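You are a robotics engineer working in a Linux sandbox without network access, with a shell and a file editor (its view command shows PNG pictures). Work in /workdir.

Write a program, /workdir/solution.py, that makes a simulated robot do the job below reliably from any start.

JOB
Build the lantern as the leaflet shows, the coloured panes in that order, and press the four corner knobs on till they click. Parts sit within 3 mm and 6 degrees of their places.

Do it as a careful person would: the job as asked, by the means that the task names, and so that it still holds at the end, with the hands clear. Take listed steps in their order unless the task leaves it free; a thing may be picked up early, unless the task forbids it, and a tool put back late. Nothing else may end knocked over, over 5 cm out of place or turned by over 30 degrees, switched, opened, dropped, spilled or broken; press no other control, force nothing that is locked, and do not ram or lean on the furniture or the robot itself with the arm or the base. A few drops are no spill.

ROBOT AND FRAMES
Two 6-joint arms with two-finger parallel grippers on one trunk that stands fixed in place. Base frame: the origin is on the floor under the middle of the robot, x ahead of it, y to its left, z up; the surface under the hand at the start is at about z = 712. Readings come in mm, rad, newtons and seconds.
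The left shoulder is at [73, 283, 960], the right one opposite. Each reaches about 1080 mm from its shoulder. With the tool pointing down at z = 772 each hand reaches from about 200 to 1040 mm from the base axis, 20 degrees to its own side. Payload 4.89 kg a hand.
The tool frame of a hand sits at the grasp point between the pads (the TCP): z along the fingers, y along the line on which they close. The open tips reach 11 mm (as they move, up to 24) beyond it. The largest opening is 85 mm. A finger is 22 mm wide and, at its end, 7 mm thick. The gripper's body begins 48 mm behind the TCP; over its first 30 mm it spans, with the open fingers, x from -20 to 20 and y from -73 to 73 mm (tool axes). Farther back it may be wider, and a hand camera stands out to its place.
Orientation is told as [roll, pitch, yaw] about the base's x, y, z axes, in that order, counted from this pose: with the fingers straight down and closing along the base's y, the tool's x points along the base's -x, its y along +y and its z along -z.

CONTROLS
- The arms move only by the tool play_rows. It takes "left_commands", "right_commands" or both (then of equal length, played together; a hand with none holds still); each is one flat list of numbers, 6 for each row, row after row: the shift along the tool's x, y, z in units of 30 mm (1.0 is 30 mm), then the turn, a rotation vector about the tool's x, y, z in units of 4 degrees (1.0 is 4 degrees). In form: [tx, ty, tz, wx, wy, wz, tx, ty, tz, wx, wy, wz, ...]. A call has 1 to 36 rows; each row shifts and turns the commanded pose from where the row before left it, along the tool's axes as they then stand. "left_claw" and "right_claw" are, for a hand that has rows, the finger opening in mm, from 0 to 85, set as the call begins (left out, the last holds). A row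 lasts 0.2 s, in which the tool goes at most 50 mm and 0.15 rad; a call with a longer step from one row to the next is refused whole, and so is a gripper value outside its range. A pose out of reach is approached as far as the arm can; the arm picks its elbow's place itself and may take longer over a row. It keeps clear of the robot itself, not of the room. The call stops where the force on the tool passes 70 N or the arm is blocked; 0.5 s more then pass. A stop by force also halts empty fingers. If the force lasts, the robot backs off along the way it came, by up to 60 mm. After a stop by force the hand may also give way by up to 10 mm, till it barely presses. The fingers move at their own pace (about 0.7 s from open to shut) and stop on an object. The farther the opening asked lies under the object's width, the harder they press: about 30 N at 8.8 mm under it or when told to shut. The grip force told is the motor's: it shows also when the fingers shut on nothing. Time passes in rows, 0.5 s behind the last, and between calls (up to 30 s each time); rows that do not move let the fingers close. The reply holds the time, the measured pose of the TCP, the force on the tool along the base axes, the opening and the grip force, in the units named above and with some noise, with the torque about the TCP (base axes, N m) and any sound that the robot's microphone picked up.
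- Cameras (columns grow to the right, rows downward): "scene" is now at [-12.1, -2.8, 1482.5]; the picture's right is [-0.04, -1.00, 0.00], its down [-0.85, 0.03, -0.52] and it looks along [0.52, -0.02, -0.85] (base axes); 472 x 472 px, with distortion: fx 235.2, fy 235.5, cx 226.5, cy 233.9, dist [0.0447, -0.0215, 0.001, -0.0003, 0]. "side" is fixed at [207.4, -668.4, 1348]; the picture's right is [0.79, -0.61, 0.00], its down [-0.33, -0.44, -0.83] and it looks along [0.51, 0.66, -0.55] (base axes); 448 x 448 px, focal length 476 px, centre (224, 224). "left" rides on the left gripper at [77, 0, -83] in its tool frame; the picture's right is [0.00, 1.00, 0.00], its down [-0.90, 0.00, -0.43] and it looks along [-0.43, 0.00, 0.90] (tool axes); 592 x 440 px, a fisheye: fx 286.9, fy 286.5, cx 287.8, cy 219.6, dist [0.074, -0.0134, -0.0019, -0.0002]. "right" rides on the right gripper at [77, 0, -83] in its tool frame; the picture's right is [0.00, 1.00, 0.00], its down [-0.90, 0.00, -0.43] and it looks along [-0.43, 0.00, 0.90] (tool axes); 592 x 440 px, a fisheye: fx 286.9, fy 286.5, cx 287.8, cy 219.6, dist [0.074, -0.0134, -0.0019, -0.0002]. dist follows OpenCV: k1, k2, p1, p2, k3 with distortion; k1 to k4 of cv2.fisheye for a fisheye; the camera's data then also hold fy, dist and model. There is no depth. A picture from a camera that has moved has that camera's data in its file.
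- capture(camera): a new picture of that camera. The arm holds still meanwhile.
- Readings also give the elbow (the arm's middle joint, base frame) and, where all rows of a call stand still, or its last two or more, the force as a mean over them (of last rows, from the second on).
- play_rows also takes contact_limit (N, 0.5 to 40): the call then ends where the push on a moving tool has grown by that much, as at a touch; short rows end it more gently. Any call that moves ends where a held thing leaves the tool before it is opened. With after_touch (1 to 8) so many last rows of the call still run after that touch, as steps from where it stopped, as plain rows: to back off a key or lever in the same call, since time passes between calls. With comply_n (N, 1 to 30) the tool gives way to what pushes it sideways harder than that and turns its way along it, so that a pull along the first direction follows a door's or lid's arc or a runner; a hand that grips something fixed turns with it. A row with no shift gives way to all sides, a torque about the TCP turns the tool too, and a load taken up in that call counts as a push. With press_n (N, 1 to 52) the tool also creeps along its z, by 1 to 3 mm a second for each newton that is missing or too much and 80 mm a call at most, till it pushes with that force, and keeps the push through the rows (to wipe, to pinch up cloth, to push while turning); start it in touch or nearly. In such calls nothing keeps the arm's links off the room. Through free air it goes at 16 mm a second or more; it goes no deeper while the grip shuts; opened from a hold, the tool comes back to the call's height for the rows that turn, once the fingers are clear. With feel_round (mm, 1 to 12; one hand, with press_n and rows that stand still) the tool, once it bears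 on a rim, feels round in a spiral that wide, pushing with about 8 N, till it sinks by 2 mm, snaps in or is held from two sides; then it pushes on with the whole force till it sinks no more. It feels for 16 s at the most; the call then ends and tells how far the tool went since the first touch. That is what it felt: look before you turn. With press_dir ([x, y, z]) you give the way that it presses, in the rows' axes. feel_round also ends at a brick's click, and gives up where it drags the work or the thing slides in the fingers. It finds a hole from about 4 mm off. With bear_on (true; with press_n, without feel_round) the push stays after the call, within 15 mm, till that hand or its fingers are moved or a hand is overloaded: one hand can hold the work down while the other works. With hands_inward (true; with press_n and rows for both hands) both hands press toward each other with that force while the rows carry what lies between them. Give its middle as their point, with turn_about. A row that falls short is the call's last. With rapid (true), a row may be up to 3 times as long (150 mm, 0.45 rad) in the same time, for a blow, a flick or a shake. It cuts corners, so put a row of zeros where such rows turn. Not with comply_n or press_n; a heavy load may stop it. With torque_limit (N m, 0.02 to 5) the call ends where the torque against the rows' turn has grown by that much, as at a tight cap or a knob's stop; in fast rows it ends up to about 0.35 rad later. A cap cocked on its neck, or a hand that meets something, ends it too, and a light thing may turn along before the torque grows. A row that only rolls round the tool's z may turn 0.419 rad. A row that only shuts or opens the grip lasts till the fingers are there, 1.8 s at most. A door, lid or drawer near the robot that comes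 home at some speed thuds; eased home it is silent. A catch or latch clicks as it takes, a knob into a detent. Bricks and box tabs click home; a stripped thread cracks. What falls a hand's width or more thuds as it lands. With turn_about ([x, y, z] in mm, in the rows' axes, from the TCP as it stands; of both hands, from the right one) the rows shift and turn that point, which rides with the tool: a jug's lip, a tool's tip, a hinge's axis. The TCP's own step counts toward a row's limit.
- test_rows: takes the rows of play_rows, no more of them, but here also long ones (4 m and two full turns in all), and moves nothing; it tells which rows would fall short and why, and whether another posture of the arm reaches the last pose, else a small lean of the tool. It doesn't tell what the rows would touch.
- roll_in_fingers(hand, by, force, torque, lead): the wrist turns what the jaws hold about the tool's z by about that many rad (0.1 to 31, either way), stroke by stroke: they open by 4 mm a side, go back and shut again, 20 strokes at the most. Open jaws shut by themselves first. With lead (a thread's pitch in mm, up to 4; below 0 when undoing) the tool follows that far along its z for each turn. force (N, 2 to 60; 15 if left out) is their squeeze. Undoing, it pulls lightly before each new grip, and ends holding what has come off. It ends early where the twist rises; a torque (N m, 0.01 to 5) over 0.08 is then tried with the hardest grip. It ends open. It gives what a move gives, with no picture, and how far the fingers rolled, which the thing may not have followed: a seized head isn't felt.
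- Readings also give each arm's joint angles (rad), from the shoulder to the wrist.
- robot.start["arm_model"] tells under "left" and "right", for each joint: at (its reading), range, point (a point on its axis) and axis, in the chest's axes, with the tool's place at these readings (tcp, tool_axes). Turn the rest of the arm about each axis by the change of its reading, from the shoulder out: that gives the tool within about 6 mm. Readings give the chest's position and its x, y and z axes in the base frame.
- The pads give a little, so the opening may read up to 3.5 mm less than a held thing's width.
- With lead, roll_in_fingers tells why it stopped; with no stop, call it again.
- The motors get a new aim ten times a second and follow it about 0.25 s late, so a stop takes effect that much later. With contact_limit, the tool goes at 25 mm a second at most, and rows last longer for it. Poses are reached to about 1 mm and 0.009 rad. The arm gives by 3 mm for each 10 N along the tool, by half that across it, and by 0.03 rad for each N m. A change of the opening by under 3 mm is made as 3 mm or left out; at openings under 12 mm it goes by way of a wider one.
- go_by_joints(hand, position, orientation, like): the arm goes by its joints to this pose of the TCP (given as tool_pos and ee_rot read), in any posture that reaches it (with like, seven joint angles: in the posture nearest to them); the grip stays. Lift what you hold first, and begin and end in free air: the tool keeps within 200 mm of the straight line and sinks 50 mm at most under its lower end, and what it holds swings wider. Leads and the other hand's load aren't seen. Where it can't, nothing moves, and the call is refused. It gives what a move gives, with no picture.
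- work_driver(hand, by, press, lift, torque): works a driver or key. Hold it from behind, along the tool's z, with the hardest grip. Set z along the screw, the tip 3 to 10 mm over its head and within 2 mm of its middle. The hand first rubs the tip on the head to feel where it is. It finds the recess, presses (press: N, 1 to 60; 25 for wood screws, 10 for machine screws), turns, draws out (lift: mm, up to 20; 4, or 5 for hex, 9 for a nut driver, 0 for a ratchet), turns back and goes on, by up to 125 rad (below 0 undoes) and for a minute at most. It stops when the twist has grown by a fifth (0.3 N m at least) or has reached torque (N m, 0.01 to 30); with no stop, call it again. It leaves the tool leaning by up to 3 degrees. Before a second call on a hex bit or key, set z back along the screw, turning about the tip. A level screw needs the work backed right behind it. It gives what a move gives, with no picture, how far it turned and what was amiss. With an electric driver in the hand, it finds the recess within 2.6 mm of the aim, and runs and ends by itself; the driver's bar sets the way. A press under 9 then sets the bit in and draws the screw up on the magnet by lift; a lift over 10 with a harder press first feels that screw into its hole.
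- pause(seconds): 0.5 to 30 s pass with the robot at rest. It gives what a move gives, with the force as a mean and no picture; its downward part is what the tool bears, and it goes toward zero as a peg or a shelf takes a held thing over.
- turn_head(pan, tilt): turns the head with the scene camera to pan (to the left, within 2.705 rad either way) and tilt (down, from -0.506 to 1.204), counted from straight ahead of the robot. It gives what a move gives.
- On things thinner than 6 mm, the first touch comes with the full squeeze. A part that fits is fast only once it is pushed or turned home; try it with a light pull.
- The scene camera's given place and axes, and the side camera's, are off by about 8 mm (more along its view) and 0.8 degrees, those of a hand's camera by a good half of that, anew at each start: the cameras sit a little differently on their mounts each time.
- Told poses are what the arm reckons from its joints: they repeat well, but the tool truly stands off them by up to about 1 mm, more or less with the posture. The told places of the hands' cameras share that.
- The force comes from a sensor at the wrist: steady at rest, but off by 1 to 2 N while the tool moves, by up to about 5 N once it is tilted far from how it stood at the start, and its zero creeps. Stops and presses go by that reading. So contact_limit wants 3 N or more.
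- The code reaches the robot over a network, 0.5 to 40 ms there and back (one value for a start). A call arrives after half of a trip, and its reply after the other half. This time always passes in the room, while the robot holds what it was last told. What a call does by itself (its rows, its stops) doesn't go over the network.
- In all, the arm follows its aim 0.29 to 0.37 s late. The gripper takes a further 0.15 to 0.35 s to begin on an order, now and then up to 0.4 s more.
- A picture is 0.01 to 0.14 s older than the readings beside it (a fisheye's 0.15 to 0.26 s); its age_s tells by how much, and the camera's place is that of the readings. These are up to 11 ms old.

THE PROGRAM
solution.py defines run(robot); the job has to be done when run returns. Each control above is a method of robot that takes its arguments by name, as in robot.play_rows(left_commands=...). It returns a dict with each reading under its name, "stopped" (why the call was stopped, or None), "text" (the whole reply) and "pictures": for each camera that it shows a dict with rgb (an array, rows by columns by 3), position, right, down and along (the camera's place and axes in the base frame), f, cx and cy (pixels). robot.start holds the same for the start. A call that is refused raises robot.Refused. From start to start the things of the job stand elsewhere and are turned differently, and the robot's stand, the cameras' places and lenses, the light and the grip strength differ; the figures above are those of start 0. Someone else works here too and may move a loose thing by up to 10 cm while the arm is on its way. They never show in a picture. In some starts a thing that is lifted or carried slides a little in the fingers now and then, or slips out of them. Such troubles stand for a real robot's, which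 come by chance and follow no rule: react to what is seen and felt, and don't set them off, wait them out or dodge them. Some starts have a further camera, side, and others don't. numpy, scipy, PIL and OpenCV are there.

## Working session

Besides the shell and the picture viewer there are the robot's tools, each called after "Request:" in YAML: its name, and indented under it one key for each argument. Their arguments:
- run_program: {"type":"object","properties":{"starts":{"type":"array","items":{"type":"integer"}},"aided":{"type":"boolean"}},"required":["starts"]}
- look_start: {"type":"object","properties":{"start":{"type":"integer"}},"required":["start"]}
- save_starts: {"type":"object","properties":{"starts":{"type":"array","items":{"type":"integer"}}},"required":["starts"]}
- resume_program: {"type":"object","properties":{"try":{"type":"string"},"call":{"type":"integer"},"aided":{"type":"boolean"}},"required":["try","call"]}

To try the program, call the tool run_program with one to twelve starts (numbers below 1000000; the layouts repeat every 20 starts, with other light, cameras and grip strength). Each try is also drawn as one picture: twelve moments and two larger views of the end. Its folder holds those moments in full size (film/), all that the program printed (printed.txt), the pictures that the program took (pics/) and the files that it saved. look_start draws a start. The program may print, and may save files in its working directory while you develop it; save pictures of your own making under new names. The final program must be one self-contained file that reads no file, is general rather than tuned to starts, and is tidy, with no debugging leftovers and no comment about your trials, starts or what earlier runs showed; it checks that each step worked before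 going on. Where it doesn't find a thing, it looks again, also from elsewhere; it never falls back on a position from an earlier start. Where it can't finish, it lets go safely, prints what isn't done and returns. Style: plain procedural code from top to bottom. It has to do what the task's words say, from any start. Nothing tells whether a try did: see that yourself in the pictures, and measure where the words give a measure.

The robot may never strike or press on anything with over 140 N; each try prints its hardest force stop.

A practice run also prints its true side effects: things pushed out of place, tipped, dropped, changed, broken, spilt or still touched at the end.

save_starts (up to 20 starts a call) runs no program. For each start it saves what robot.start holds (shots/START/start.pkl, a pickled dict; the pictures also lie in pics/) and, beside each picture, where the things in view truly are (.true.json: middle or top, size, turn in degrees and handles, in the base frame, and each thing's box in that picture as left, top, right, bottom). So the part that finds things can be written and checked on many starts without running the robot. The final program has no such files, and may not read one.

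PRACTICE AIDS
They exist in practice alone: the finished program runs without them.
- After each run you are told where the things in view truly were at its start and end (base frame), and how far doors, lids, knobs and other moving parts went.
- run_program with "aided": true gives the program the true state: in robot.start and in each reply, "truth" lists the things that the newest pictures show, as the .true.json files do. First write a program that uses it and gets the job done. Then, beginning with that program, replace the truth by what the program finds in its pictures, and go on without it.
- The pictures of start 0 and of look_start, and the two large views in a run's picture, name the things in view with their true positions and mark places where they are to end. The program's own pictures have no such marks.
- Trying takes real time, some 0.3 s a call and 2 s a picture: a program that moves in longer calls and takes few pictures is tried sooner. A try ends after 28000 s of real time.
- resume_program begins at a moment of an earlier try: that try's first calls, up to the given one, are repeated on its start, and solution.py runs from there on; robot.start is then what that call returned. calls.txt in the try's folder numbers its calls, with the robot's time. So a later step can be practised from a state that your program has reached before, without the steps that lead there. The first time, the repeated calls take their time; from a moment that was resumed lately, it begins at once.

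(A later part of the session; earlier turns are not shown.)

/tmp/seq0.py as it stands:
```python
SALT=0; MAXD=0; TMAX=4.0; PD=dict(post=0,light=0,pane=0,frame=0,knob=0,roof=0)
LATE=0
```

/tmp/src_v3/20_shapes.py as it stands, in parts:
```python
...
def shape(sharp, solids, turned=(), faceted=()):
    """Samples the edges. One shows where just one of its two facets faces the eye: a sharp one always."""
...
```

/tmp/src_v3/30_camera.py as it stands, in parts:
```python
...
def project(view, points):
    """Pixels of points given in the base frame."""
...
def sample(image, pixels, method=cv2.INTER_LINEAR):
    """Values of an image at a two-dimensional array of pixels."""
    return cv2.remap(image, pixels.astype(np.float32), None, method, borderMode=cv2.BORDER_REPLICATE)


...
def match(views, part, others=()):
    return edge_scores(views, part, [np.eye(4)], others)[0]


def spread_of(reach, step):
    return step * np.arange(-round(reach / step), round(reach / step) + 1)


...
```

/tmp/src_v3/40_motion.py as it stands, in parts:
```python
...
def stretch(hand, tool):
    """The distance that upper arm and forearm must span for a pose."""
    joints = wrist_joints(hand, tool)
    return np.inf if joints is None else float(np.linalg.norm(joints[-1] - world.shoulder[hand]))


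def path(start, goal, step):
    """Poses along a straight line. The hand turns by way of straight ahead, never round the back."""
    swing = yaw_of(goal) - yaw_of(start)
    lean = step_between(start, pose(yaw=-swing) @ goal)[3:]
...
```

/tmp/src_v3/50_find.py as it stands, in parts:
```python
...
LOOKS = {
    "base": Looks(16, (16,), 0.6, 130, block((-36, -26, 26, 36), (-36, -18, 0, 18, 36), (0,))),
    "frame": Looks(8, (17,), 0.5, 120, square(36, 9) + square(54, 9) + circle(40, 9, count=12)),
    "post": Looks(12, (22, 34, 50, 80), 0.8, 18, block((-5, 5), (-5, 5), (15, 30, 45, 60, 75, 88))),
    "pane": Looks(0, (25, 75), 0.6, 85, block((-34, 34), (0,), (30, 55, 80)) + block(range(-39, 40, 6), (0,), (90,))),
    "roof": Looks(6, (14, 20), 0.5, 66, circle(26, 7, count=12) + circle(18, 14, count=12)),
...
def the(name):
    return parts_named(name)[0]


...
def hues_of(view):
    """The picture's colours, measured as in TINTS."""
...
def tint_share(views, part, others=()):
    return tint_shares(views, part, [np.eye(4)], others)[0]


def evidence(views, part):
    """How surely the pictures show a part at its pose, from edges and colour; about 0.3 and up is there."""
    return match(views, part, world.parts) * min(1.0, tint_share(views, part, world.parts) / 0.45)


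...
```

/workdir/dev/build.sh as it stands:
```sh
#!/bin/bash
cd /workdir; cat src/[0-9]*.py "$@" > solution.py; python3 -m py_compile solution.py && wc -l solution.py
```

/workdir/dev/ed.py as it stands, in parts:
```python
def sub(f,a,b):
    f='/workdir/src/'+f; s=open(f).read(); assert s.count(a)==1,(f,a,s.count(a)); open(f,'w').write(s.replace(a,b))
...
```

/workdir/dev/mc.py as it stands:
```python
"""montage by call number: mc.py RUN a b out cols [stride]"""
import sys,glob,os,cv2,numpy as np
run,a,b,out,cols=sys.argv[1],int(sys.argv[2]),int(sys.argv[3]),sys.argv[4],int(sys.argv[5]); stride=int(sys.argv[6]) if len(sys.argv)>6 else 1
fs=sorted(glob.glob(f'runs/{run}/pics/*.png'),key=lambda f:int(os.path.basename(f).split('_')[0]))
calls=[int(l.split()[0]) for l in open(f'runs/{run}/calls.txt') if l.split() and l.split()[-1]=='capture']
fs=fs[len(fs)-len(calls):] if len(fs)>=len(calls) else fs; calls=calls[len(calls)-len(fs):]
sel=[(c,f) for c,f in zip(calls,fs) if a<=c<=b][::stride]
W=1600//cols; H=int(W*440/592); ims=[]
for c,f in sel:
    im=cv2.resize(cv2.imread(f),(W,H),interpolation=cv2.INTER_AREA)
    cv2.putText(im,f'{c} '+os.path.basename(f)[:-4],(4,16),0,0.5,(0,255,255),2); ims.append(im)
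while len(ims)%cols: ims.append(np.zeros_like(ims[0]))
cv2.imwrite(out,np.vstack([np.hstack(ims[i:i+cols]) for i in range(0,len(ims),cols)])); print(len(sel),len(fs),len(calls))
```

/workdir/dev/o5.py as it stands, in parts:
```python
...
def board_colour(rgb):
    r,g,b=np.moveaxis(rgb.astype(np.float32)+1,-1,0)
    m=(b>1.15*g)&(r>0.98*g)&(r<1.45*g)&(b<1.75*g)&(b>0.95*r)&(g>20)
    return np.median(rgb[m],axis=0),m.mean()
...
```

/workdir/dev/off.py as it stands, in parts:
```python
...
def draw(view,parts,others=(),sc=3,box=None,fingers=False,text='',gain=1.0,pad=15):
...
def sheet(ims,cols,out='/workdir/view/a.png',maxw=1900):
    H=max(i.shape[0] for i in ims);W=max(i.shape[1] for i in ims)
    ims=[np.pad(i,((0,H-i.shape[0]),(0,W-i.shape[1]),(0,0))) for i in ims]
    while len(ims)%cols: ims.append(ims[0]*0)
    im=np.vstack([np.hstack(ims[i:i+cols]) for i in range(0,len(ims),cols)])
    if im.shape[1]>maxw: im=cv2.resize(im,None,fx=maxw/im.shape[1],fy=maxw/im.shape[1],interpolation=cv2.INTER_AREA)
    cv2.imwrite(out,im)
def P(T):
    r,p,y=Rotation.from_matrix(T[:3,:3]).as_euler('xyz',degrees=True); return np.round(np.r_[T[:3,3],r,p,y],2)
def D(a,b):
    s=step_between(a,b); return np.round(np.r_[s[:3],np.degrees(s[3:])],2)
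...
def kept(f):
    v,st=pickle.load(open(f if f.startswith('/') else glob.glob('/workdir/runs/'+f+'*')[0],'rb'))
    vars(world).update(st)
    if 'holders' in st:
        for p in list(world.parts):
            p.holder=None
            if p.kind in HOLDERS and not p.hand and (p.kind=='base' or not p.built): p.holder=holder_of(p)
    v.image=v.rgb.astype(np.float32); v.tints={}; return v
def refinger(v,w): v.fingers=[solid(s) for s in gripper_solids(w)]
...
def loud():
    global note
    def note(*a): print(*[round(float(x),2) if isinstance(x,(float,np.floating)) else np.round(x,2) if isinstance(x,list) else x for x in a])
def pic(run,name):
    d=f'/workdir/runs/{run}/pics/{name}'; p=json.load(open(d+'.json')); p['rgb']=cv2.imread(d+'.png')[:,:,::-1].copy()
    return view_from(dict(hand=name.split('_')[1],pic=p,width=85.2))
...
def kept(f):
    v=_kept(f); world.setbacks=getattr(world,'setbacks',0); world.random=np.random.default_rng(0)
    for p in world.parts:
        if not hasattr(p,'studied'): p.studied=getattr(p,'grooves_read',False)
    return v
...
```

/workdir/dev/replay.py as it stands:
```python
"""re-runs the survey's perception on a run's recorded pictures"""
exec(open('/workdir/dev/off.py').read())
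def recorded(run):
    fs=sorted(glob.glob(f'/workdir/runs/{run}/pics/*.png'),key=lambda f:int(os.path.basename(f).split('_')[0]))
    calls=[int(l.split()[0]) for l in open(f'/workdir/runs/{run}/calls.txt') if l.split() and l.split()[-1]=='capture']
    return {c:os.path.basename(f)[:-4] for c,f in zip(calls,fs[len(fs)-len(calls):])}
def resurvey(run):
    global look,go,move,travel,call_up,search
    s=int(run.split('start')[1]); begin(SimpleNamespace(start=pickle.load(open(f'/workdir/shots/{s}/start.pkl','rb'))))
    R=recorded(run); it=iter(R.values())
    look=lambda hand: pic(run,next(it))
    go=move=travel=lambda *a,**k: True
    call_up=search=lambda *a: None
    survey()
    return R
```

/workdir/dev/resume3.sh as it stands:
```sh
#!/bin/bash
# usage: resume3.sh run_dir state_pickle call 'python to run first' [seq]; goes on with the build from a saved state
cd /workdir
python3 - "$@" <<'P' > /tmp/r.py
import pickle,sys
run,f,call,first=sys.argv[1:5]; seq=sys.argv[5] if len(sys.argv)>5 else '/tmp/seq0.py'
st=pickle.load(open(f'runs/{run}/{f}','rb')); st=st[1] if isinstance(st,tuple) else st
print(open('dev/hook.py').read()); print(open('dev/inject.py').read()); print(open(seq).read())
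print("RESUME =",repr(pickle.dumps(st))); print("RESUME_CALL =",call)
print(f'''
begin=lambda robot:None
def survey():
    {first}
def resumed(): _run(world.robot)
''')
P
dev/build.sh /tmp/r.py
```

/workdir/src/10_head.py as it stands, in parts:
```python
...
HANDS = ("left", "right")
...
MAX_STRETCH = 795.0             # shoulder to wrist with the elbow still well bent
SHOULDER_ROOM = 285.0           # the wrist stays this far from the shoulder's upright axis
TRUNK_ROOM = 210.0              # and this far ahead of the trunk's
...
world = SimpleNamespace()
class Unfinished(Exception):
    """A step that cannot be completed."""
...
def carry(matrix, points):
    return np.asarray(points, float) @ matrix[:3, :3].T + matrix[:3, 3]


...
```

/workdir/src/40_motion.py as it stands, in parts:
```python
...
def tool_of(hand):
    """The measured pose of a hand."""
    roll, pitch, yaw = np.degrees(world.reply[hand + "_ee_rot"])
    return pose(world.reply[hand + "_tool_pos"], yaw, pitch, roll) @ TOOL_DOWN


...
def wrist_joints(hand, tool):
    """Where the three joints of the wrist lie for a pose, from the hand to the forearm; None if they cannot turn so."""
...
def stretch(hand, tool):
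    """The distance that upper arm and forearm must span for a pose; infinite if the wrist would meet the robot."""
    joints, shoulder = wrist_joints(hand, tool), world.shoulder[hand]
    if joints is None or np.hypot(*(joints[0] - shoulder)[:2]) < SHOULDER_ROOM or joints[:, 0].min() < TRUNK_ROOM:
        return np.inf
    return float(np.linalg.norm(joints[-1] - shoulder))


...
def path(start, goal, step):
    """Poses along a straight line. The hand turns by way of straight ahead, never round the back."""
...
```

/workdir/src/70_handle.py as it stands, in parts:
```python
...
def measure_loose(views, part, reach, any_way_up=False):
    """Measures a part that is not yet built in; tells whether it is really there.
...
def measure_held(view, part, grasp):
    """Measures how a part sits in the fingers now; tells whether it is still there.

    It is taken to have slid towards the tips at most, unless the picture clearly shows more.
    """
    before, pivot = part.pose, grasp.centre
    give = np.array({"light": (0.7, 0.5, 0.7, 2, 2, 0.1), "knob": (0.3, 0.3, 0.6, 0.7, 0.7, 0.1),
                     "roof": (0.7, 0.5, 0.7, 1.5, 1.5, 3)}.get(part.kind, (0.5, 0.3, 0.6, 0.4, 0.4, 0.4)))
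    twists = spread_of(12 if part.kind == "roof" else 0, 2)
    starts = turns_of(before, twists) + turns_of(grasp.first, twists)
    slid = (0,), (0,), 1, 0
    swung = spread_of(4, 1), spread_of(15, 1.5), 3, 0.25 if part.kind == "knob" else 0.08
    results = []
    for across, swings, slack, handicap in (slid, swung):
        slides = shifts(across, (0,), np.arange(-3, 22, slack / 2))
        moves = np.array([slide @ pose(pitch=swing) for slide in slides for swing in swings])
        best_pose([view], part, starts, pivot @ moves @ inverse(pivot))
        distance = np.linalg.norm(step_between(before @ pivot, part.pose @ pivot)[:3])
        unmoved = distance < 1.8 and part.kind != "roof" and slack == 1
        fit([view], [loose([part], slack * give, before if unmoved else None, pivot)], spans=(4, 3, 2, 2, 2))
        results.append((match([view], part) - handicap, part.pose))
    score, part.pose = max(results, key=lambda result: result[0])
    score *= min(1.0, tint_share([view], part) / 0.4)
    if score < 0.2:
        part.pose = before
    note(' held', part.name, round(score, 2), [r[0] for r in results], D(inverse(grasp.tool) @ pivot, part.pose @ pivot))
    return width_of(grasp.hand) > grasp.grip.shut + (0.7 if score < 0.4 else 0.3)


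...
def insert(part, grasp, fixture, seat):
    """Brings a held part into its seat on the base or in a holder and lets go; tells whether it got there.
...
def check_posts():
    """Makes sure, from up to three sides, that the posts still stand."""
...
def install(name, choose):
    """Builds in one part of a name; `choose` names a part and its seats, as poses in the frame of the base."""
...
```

View /workdir/view/m124d.png

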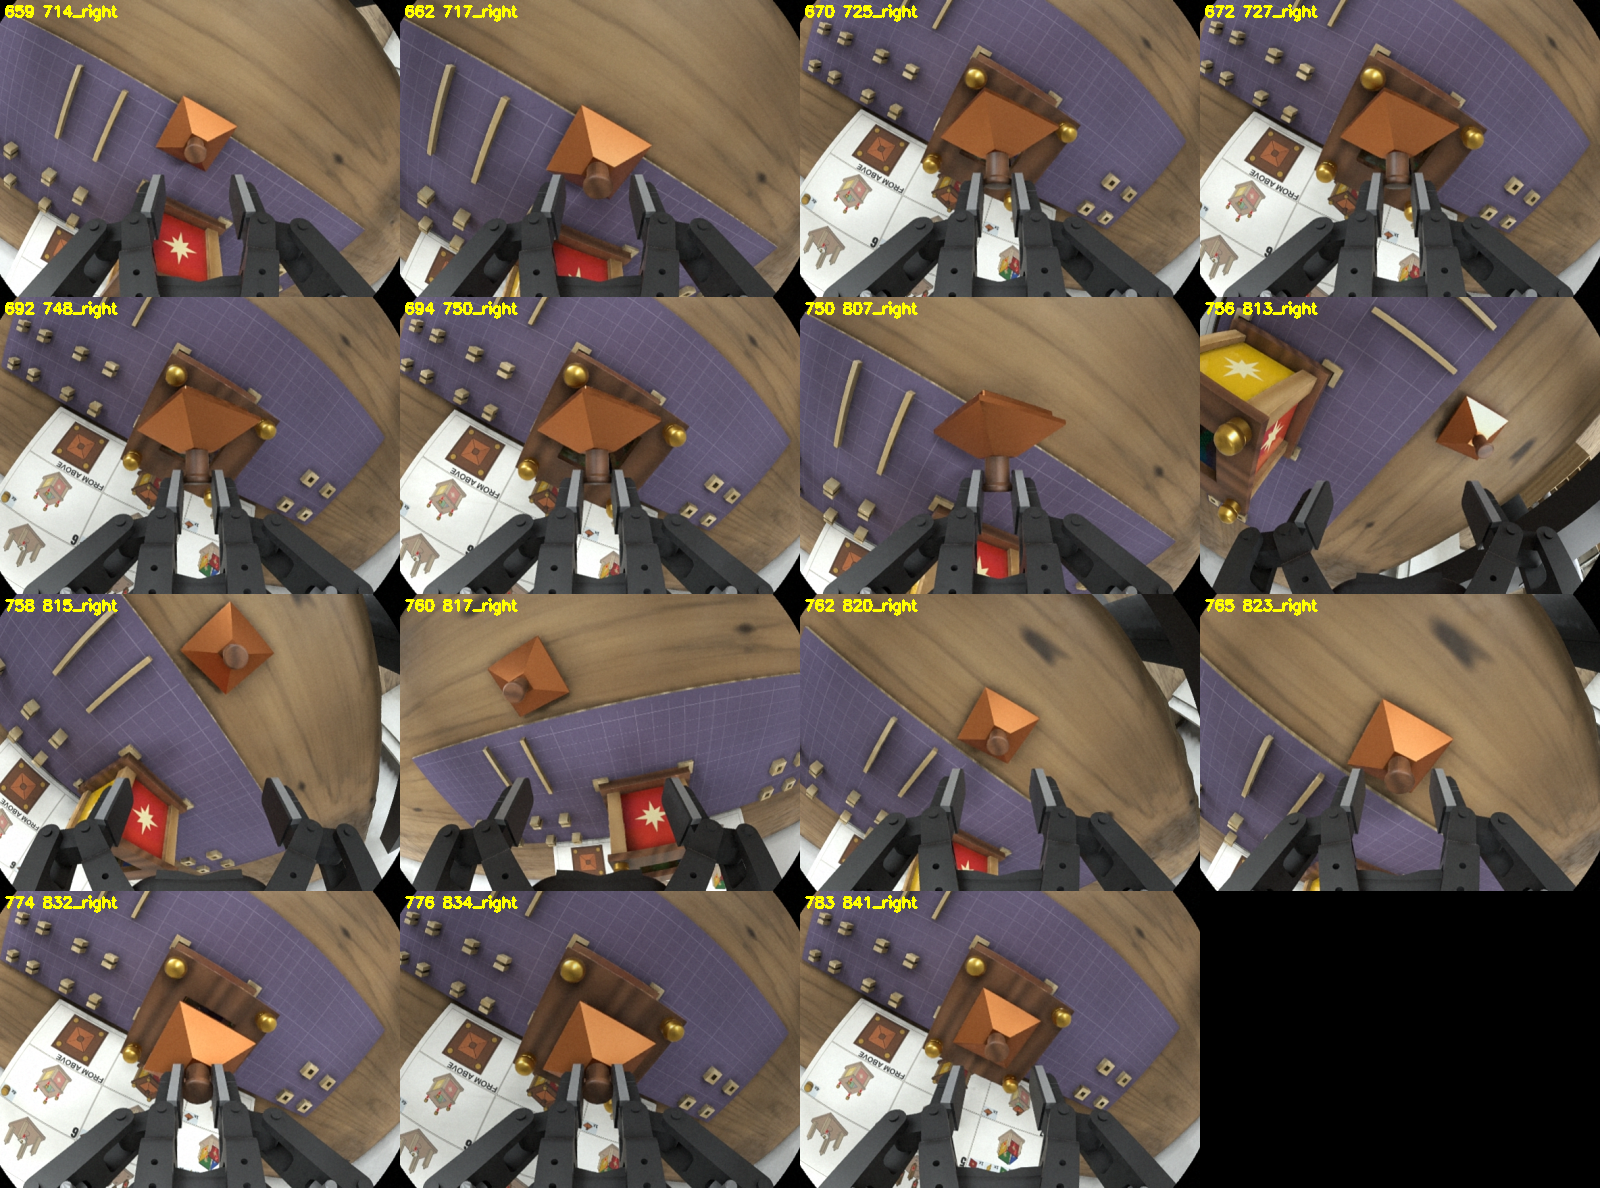

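```bash
cd /workdir && python3 - <<'P'
import sys; sys.path.insert(0,'dev')
from ed import *
sub('40_motion.py','''    joints, shoulder = wrist_joints(hand, tool), world.shoulder[hand]
    if joints is None or np.hypot(*(joints[0] - shoulder)[:2]) < SHOULDER_ROOM or joints[:, 0].min() < TRUNK_ROOM:
        return np.inf
    return float(np.linalg.norm(joints[-1] - shoulder))
''','''    joints = wrist_joints(hand, tool)
    if joints is None or joints[:, 0].min() < TRUNK_ROOM:
        return np.inf
    if any(np.hypot(*(joints[0] - shoulder)[:2]) < SHOULDER_ROOM for shoulder in world.shoulder.values()):
        return np.inf
    return float(np.linalg.norm(joints[-1] - world.shoulder[hand]))
''')
sub('10_head.py',"the wrist stays this far from the shoulder's upright axis","a wrist stays this far from either shoulder's upright axis")
sub('70_handle.py','''    swung = spread_of(4, 1), spread_of(15, 1.5), 3, 0.25 if part.kind == "knob" else 0.08
''','''    pitches = spread_of(39, 3) if part.kind == "roof" else spread_of(15, 1.5)
    swung = spread_of(4, 1), pitches, 3, 0.25 if part.kind == "knob" else 0.08
''')
P
cat > dev/o30.py <<'P'
exec(open('/workdir/dev/replay.py').read())
loud(); ims=[]
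fs=sorted(glob.glob('/workdir/runs/053_start124/k*roof_a.pkl'))+sorted(glob.glob('/workdir/runs/035_start*/k*roof_a.pkl'))[::2]+sorted(glob.glob('/workdir/runs/048_start*/k*roof_a.pkl'))[:1]
for f in fs:
    v=kept(f); part=[p for p in world.parts if p.hand][0]; g=part.grasp; world.reply={g.hand+'_width':19.6}
    was=part.pose; part.pose=g.first; t=time.time(); print(f[14:],end=' '); measure_held(v,part,g); print('    vs run',D(was,part.pose),round(time.time()-t,1))
    if len(ims)<6: ims.append(draw(v,[part],sc=2))
sheet(ims,3)
P
python3 dev/o30.py
```

```text
053_start124/k670_roof_a.pkl  held roof 0.49 [0.05 0.49] [ 0.25 -0.29 18.72 -0.52 40.21  4.6 ]
    vs run [-25.32 -13.2   -9.28 -19.66  35.08  -4.6 ] 2.0
053_start124/k672_roof_a.pkl  held roof 0.54 [0.1  0.54] [ 0.21 -0.27 18.75  0.   41.32  4.94]
    vs run [-25.73 -13.7   -8.77 -20.67  35.79  -4.94] 1.8
053_start124/k692_roof_a.pkl  held roof 0.33 [0.02 0.33] [ 0.3  -0.27 20.27 -1.33 39.98  2.08]
    vs run [-25.24 -13.22 -10.93 -18.84  35.28  -2.08] 1.8
053_start124/k694_roof_a.pkl  held roof 0.41 [0.07 0.41] [ 3.27 -0.42 14.54 -0.57 37.45  2.4 ]
    vs run [-26.23 -14.52  -6.39 -18.23  32.72  -2.4 ] 1.9
053_start124/k774_roof_a.pkl  held roof 0.74 [0.74 0.67] [0.06 0.09 0.71 0.89 0.11 0.3 ]
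    vs run [ 0. -0.  0.  0. -0.  0.] 1.9
053_start124/k776_roof_a.pkl  held roof 0.73 [0.73 0.65] [0.04 0.07 0.74 0.8  0.14 0.22]
    vs run [ 0.03  0.02 -0.11 -0.03  0.07 -0.  ] 1.8
035_start90/k513_roof_a.pkl  held roof 0.69 [0.77 0.7 ] [ 0.64 -0.08  0.86 -0.06 -1.15 -0.27]
    vs run [ 0.  0. -0. -0.  0. -0.] 1.9
035_start91/k549_roof_a.pkl  held roof 0.62 [0.66 0.62] [ 0.6   0.04  1.06  0.23 -0.87 -0.04]
    vs run [ 0.  0.  0.  0.  0. -0.] 1.7
035_start93/k569_roof_a.pkl  held roof 0.51 [0.72 0.64] [-0.18  0.01  0.26  0.91 -0.86  0.58]
    vs run [ 0.  0. -0. -0. -0. -0.] 1.8
035_start95/k539_roof_a.pkl  held roof 0.63 [0.68 0.59] [ 0.45  0.01  0.05  0.09 -1.15 -0.07]
    vs run [0. 0. 0. 0. 0. 0.] 1.8
035_start96/k463_roof_a.pkl  held roof 0.51 [0.72 0.61] [ 0.41  0.06  0.7  -0.21 -0.38  0.66]
    vs run [ 0.  0.  0.  0. -0.  0.] 1.7
035_start97/k566_roof_a.pkl  held roof 0.73 [0.73 0.64] [ 0.45  0.05  0.82  0.64 -0.8  -0.06]
    vs run [-0.  0.  0.  0.  0. -0.] 1.8
048_start106/k474_roof_a.pkl  held roof 0.75 [0.75 0.68] [-0.15 -0.08 -0.74 -0.41 -0.64  0.77]
    vs run [0. 0. 0. 0. 0. 0.] 1.8
```

View /workdir/view/a.png

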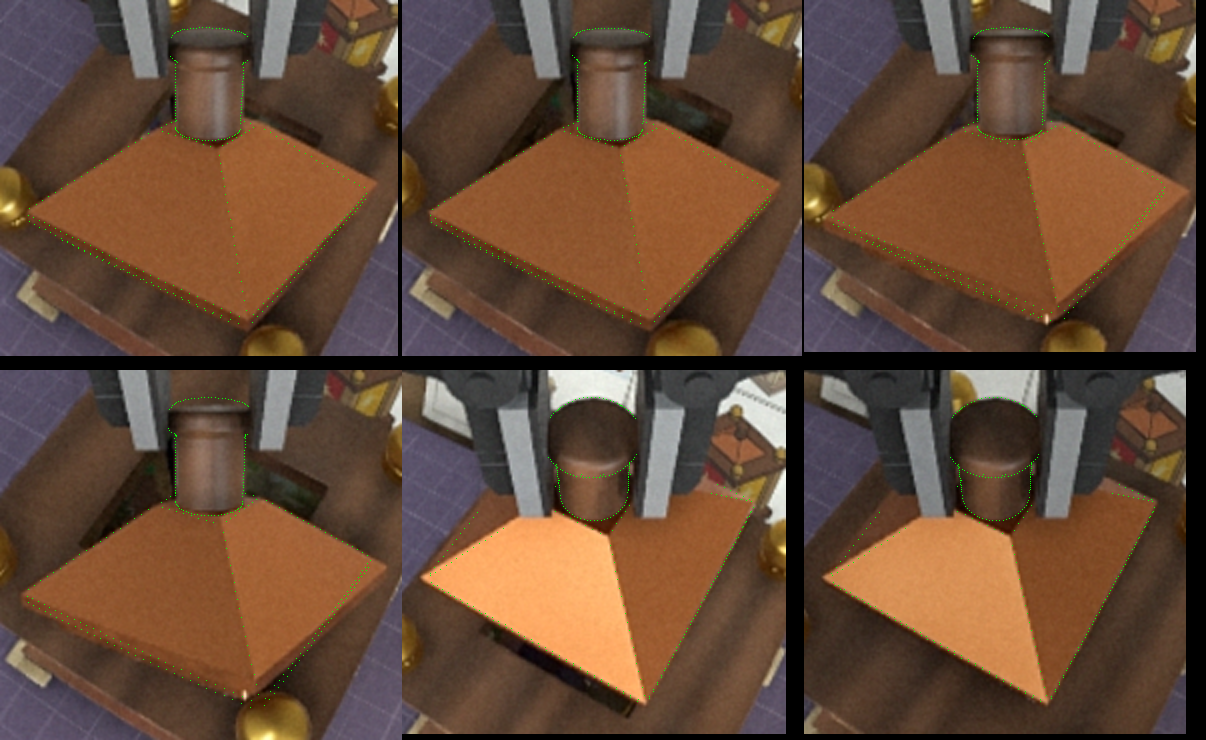

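```bash
cd /workdir && python3 - <<'P'
import glob,re,collections
tot=collections.Counter(); low=[]; big=[]
for f in sorted(glob.glob('runs/0[2-5]*/log.txt')):
    L=open(f).read().split('\n')
    for i,l in enumerate(L):
        m=re.match(r'\[(\d+)\] +held (.*?) (-?\d\.\d+) \[.*?\] \[(.*)\]',l)
        if not m: continue
        k=m.group(2).split()[-1]; tot[k]+=1; v=[float(x) for x in m.group(4).split()]
        lost=any('LOST' in x or 'down' in x for x in L[i+1:i+2])
        if float(m.group(3))<0.25 and not lost: low.append((f[5:17],m.group(1),k,m.group(3)))
        if abs(v[4])>9 and not lost: big.append((f[5:17],m.group(1),k,round(v[2]),round(v[4])))
print(tot); print('unrecognised',low); print('swung',big)
P
ls runs/049_start127/pics | wc -l; python3 dev/mc.py 049_start123 100 150 view/m123.png 6; python3 dev/mc.py 049_start127 414 470 view/m127.png 6; python3 dev/mc.py 049_start126 156 200 view/m126.png 6;  python3 dev/mc.py 049_start129 38 110 view/m129.png 6
python3 - <<'P'
import cv2,numpy as np
ims=[cv2.imread(f'/workdir/view/m{s}.png') for s in (123,127,126,129)]
W=max(i.shape[1] for i in ims)
cv2.imwrite('/workdir/view/a.png',np.vstack([np.pad(i,((0,8),(0,W-i.shape[1]),(0,0)),constant_values=255) for i in ims]))
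P
```

```text
Counter({'pane': 602, 'post': 480, 'knob': 337, 'light': 100, 'frame': 78, 'roof': 61})
unrecognised [('035_start106', '733', 'knob', '0.24'), ('035_start92/', '780', 'knob', '0.24'), ('053_start124', '670', 'roof', '0.12'), ('053_start124', '672', 'roof', '0.14'), ('053_start124', '692', 'roof', '0.12'), ('053_start124', '694', 'roof', '0.12')]
swung [('021_start29/', '800', 'pane', 3, 15), ('021_start29/', '802', 'pane', 3, 15), ('021_start34/', '958', 'pane', 3, 13), ('021_start34/', '960', 'pane', 3, 13), ('021_start34/', '1055', 'pane', -6, -15), ('021_start34/', '1057', 'pane', -6, -16), ('021_start34/', '1082', 'pane', -6, -23), ('021_start34/', '1084', 'pane', -6, -23), ('021_start34/', '1111', 'pane', -6, -23), ('021_start34/', '1113', 'pane', -6, -23)]
216
5 98 98
8 104 104
11 108 108
21 115 115
```

View /workdir/view/a.png

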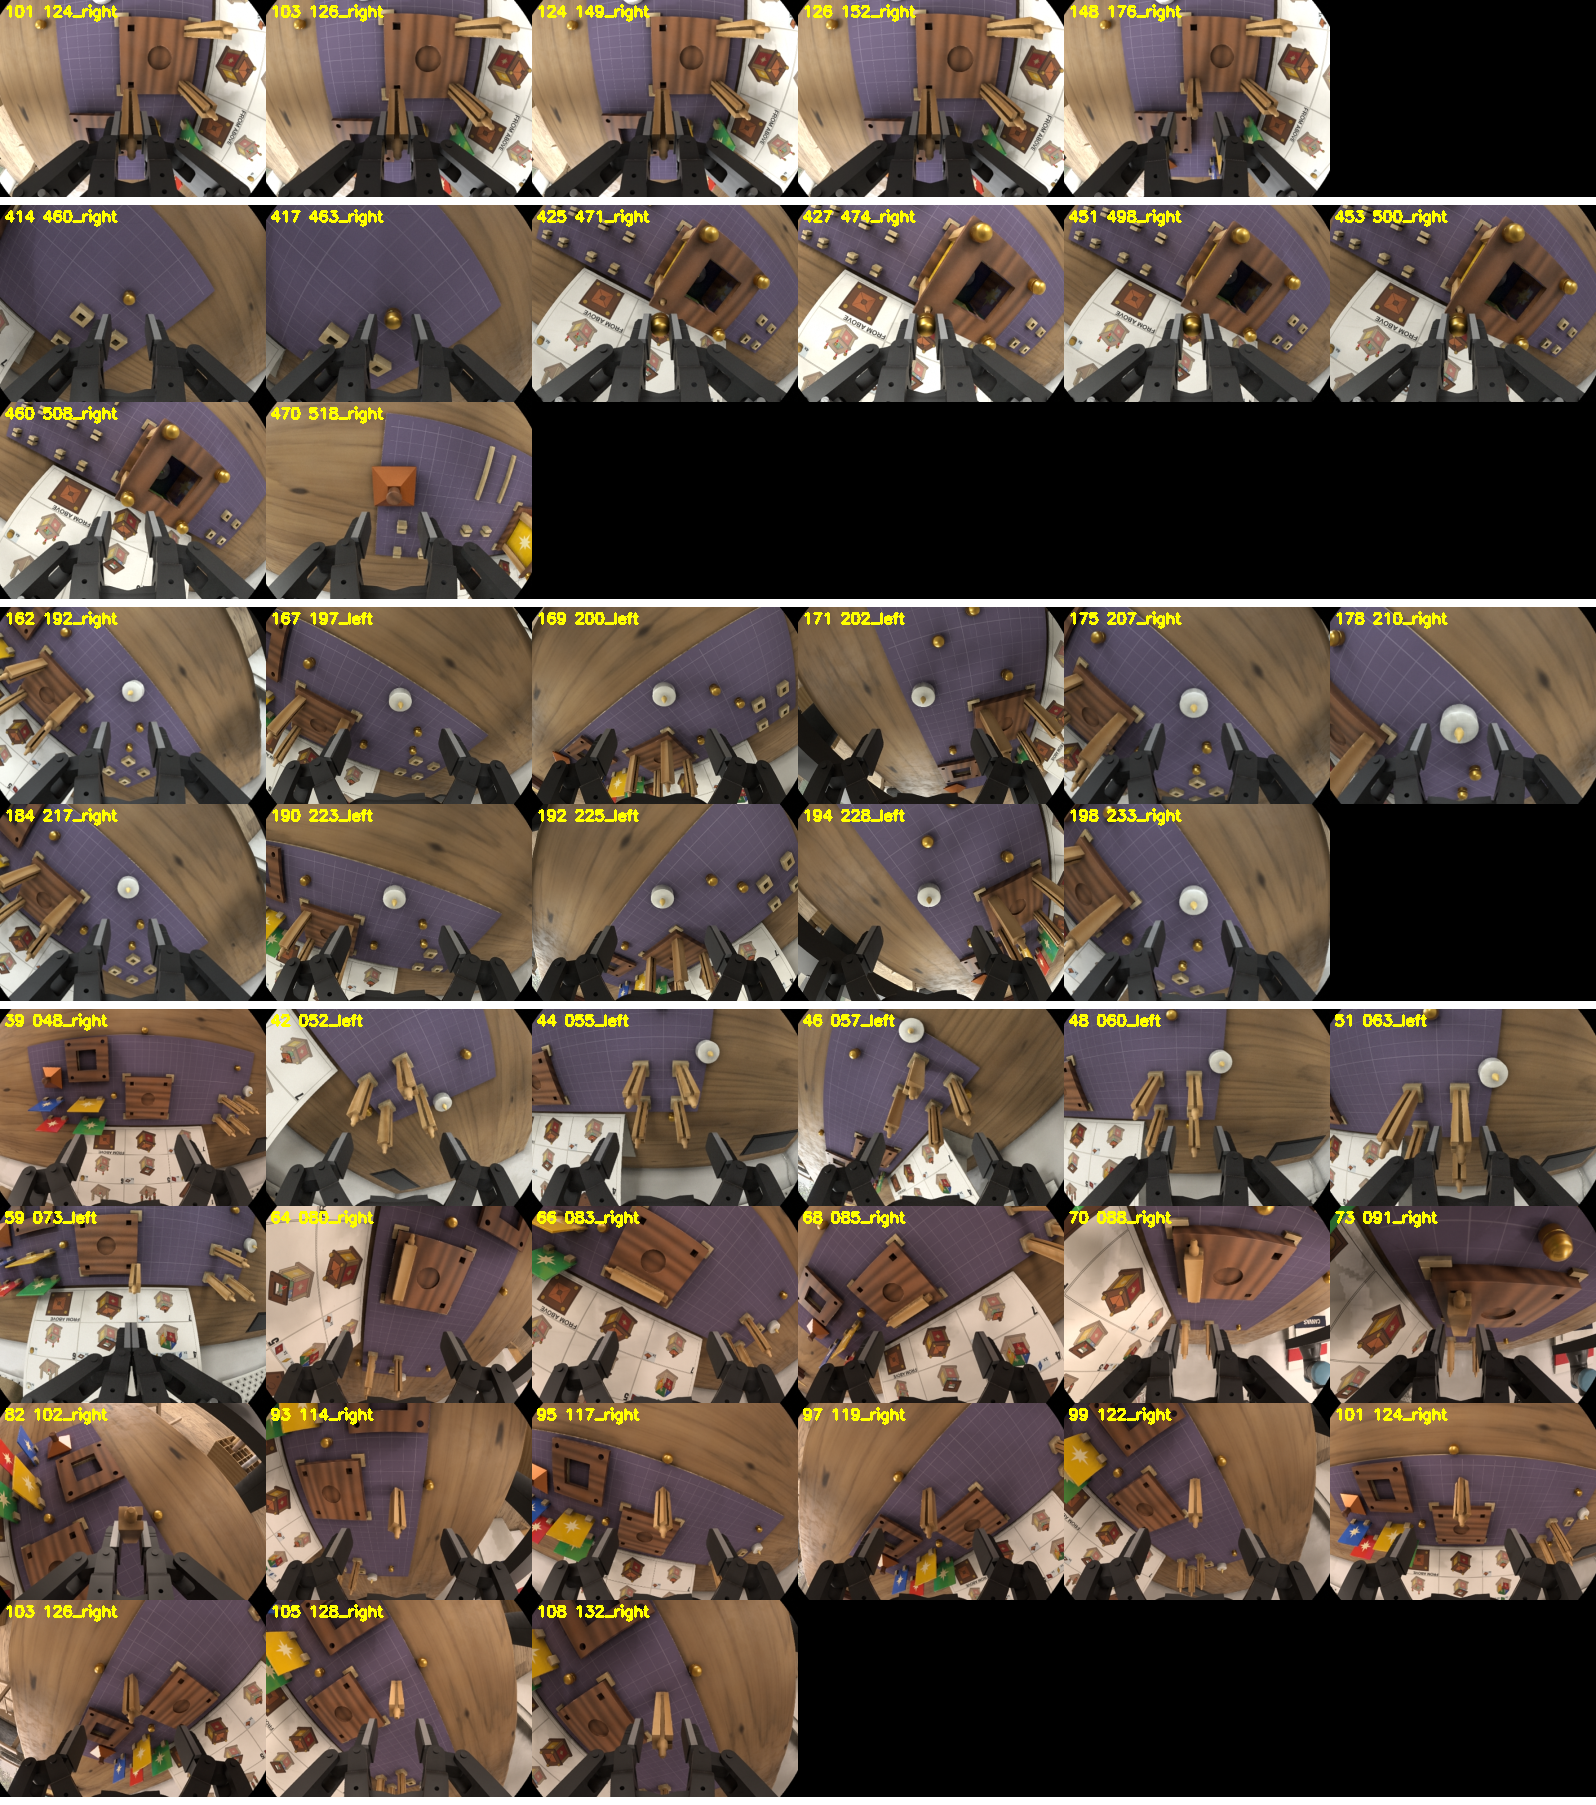

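Request:
save_starts:
  starts: [126,123,127]

```text
shots/126: start.pkl, pics/000_scene.true.json, pics/000_right.true.json, pics/000_left.true.json, pics/000_side.true.json
shots/123: start.pkl, pics/000_scene.true.json, pics/000_right.true.json, pics/000_left.true.json, pics/000_side.true.json
shots/127: start.pkl, pics/000_scene.true.json, pics/000_right.true.json, pics/000_left.true.json, pics/000_side.true.json
```

```bash
cd /workdir && cat > dev/o31.py <<'P'
exec(open('/workdir/dev/replay.py').read())
run='049_start126'
R=resurvey(run); loud()
light=the('light'); print(P(light.pose),{h:D(world.told_mount[h],world.mount[h]) for h in HANDS})
p0=light.pose; ims=[]
for cs in ((162,),(175,),(175,178),(184,),(198,),(198,201)):
    views=[pic(run,R[c]) for c in cs]
    for v in views: refinger(v,54)
    light.pose=p0
    print(cs,measure_loose(views,light,8),'match',match(views,light,world.parts),'tint',tint_share(views,light,world.parts),'ev last',evidence(views[-1:],light))
    v=views[-1]; px=project(v,carry(light.pose,np.array(LOOKS['light'].core,float)))
    print('   hues',np.median(sample(hues_of(v),px[None])[0],axis=0),'rgb',np.median(sample(v.image,px[None])[0],axis=0),'board',np.exp(world.board_colour['right']))
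    ims.append(draw(v,[light],world.parts,sc=3))
sheet(ims,6)
P
python3 dev/o31.py
```

```text
[464.45  52.88 717.94   0.17   0.07   3.19] {'left': array([-0.03, -0.64,  2.36, -0.3 ,  0.25,  0.04]), 'right': array([-0.29,  1.23,  5.81,  0.08,  0.18,  0.24])}
 loose light [0.07 0.66] [463.12  62.79 717.56   8.4    5.63   3.39] 10.1
(162,) True match 0.6594023978412096 tint 0.9444444444444444 ev last 0.6594023978412096
   hues [-0.1  -0.26  0.93] rgb [225.23 222.84 211.6 ] board [ 98.49  89.64 111.2 ]
 loose light [0.09 0.91] [460.68  62.53 717.89   0.22   0.02   2.51] 0.23
(175,) True match 0.9050706332761714 tint 0.9444444444444444 ev last 0.9050706332761714
   hues [-0.1  -0.28  0.92] rgb [191.31 193.42 183.01] board [86.35 78.62 98.08]
 loose light [0.11 0.89] [460.79  62.69 717.48   0.98  -0.1    2.65] 0.98
(175, 178) True match 0.8902805147214278 tint 0.9166666666666666 ev last 0.8949690373785751
   hues [-0.1  -0.27  0.77] rgb [185.   182.25 170.92] board [ 94.32  85.92 106.78]
 loose light [0.09 0.9 ] [463.41  62.67 718.14   0.24  -0.71   3.41] 0.75
(184,) True match 0.9011616830255332 tint 1.0 ev last 0.9011616830255332
   hues [-0.1  -0.28  0.92] rgb [210.47 211.62 200.16] board [ 94.46  86.02 107.22]
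 loose light [0.14 0.87] [463.    62.3  717.86   0.2   -0.19  -0.67] 0.27
(198,) True match 0.8668185817002481 tint 0.9444444444444444 ev last 0.8668185817002481
   hues [-0.11 -0.27  0.94] rgb [207.22 209.95 196.74] board [ 91.82  83.57 104.09]
 loose light [0.11 0.86] [463.14  62.45 717.55   0.51   0.2    3.02] 0.54
(198, 201) True match 0.8620009880353909 tint 0.9166666666666666 ev last 0.8667903746995624
   hues [-0.1  -0.27  0.82] rgb [192.3  192.61 171.23] board [ 94.75  86.35 107.17]
```

View /workdir/view/a.png

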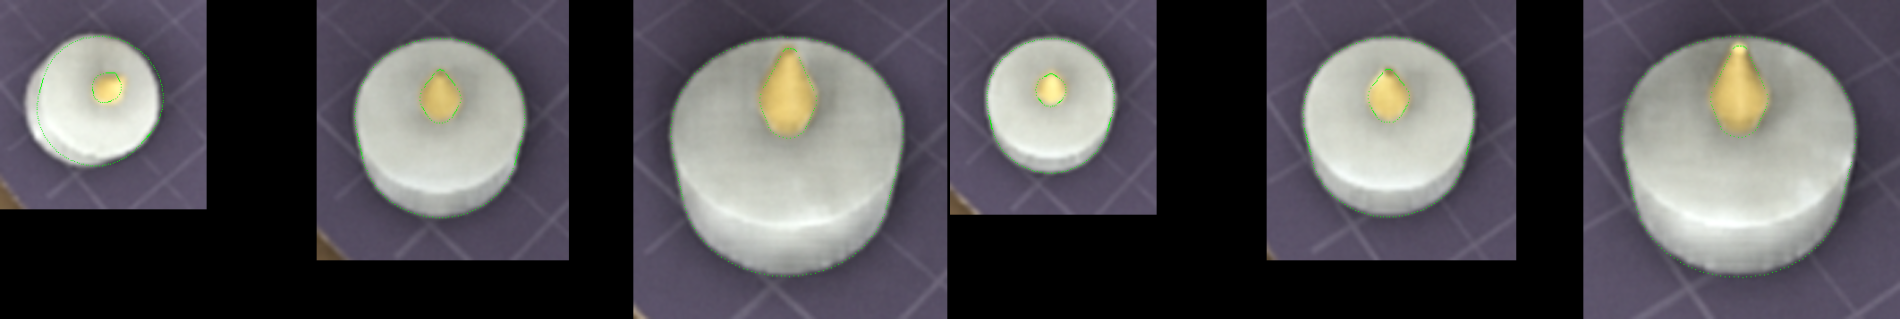

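```bash
cd /workdir && cat > /tmp/seq124.py <<'P'
SALT=0; MAXD=0; TMAX=4.0; PD=dict(post=0,light=0,pane=0,frame=0,knob=0,roof=0); LATE=0
def prepare():
    world.misses=[]
    for h in HANDS: world.aim[h]=tool_of(h)
    install("post",next_post); install("post",next_post); check_posts()
    raise Unfinished("posts done")
P
dev/resume3.sh 049_start124 state_233.pkl 233 'prepare()' /tmp/seq124.py
```

```text
2280 solution.py
```

Request:
resume_program:
  try: "049_start124"
  call: 233
  aided: false

```text
start 124: the program ran to its end; ended at 625 s after 92 calls; force stops 0; side effects: none; picture: runs/055_start124/film.png
truly, at the start (base frame, mm): grooved lantern post middle [675.0, 280.0, 778.0], turned -90.0 degrees; grooved lantern post middle [675.0, 210.0, 778.0], turned -90.0 degrees; grooved lantern post middle [600.0, 280.0, 778.0], turned 0.0 degrees; grooved lantern post middle [600.0, 210.0, 778.0], turned 0.0 degrees; red resin pane middle [679.0, -355.0, 763.0], turned -90.0 degrees; yellow resin pane middle [609.0, -220.0, 763.0], turned -90.0 degrees; green resin pane middle [679.0, -220.0, 763.0], turned -90.0 degrees; blue resin pane middle [609.0, -355.0, 763.0], turned -90.0 degrees; battery tea light middle [437.0, 12.0, 736.0], turned 96.0 degrees; lantern top frame middle [490.0, -220.0, 730.0], turned -90.0 degrees; copper lantern roof middle [443.0, -100.0, 744.0], turned 93.0 degrees; corner knob middle [413.0, 327.0, 722.0], turned 60.0 degrees; corner knob middle [597.0, 325.0, 728.0], turned 45.0 degrees; corner knob middle [718.0, 219.0, 722.0], turned 96.0 degrees; corner knob middle [549.0, 203.0, 728.0], turned 112.0 degrees; lantern base middle [605.0, -50.0, 726.0], turned -90.0 degrees
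truly, at the end (base frame, mm): grooved lantern post middle [652.0, -96.0, 782.0], turned -89.0 degrees; grooved lantern post middle [558.0, -97.0, 782.0], turned -180.0 degrees; grooved lantern post middle [652.0, -2.0, 782.0], turned 0.0 degrees; grooved lantern post middle [557.0, -3.0, 782.0], turned 90.0 degrees; red resin pane middle [679.0, -355.0, 763.0], turned -90.0 degrees; yellow resin pane middle [609.0, -220.0, 763.0], turned -90.0 degrees; green resin pane middle [679.0, -220.0, 763.0], turned -90.0 degrees; blue resin pane middle [609.0, -355.0, 763.0], turned -90.0 degrees; battery tea light middle [437.0, 12.0, 736.0], turned 96.0 degrees; lantern top frame middle [490.0, -220.0, 730.0], turned -90.0 degrees; copper lantern roof middle [443.0, -100.0, 744.0], turned 93.0 degrees; corner knob middle [413.0, 327.0, 722.0], turned 60.0 degrees; corner knob middle [597.0, 325.0, 728.0], turned 45.0 degrees; corner knob middle [718.0, 219.0, 722.0], turned 96.0 degrees; corner knob middle [549.0, 203.0, 728.0], turned 112.0 degrees
Stopped: posts done
Not built in: 1 x frame, 1 x blue pane, 1 x green pane, 1 x yellow pane, 1 x red pane, 1 x roof, 1 x light, 4 x knob
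```

```bash
cd /workdir; cp dev/final_v3.py solution.py; python3 dev/sum.py 055; grep -E "take|MISS|!!|down|found|relay" runs/055_start124/log.txt | cut -c1-170; sed -n 664,672p runs/053_start124/calls.txt; diff -r /tmp/src_v3 src
```

```text
124: again@263 poL1 poL1 UNFINISHED@324 posts done
[233] take post left 11.2 [419.1 238.  745.8   5.5 -29.9 -52.1] -> [465.9 213.8 750.8   0.   63.7 -34.8]
[253]   down [ 0.44 -0.21 -8.44] [-0.82 -2.33  2.29] 0.18
[263] found post 0.74 [455.1 221.3 728.8   0.    0.1  57.1]
[269] take post left 0.1 [455.4 221.9 810.2   0.    0.  -33.6] -> [556.9  -2.8 814.6  -0.   -0.2   0.1]
[294] take post left 0.3 [676.  209.  810.8   0.    0.   -0.4] -> [557.5 -97.9 815.1   0.1   0.1 -89.7]
664 1292.5 s play_rows
665 1293.8 s play_rows
666 1296.1 s play_rows
667 1298.2 s play_rows
668 1300.0 s play_rows
669 1301.9 s play_rows
670 1301.9 s capture
671 1305.2 s play_rows
672 1305.2 s capture
diff -r /tmp/src_v3/10_head.py src/10_head.py
26a27,28
> SHOULDER_ROOM = 285.0           # a wrist stays this far from either shoulder's upright axis
> TRUNK_ROOM = 210.0              # and this far ahead of the trunk's
diff -r /tmp/src_v3/40_motion.py src/40_motion.py
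37c37
<     """The distance that upper arm and forearm must span for a pose."""
---
>     """The distance that upper arm and forearm must span for a pose; infinite if the wrist would meet the robot."""
39c39,49
<     return np.inf if joints is None else float(np.linalg.norm(joints[-1] - world.shoulder[hand]))
---
>     if joints is None or joints[:, 0].min() < TRUNK_ROOM:
>         return np.inf
>     if any(np.hypot(*(joints[0] - shoulder)[:2]) < SHOULDER_ROOM for shoulder in world.shoulder.values()):
>         return np.inf
>     return float(np.linalg.norm(joints[-1] - world.shoulder[hand]))
> 
> 
> def keeps_falling_short(hand, tool):
>     """Whether an arm has more than once failed to reach much the same pose."""
>     return sum(apart(tool, missed) < 60 and np.linalg.norm(step_between(tool, missed)[3:]) < np.radians(15)
>                for other, missed in world.misses if other == hand) > 1
84a95,96
>     if not arrived and not world.reply["stopped"]:
>         world.misses.append((hand, goal))
diff -r /tmp/src_v3/55_plan.py src/55_plan.py
91a92,93
>     if keeps_falling_short(hand, tool):
>         return np.inf
208c210
<     """A picture of a target, from higher up and with more lean if room and reach need that; None if it cannot."""
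---
>     """A picture of a target, from higher up and with another lean if room and reach need that; None if it cannot."""
211c213
<     for lift, more in itertools.product((0, 30, 60), (0, 8, 16, 24, 32)):
---
>     for lift, more in itertools.product((0, 30, 60), (0, 8, 16, 24, 32, -8, -16, -24)):
diff -r /tmp/src_v3/60_survey.py src/60_survey.py
8c8
<     world.bumps, world.setbacks, world.random = 0, 0, np.random.default_rng(0)
---
>     world.bumps, world.setbacks, world.misses, world.random = 0, 0, [], np.random.default_rng(0)
diff -r /tmp/src_v3/70_handle.py src/70_handle.py
31c31,32
<     swung = spread_of(4, 1), spread_of(15, 1.5), 3, 0.25 if part.kind == "knob" else 0.08
---
>     pitches = spread_of(39, 3) if part.kind == "roof" else spread_of(15, 1.5)
>     swung = spread_of(4, 1), pitches, 3, 0.25 if part.kind == "knob" else 0.08
580a582
>     world.misses = []
```

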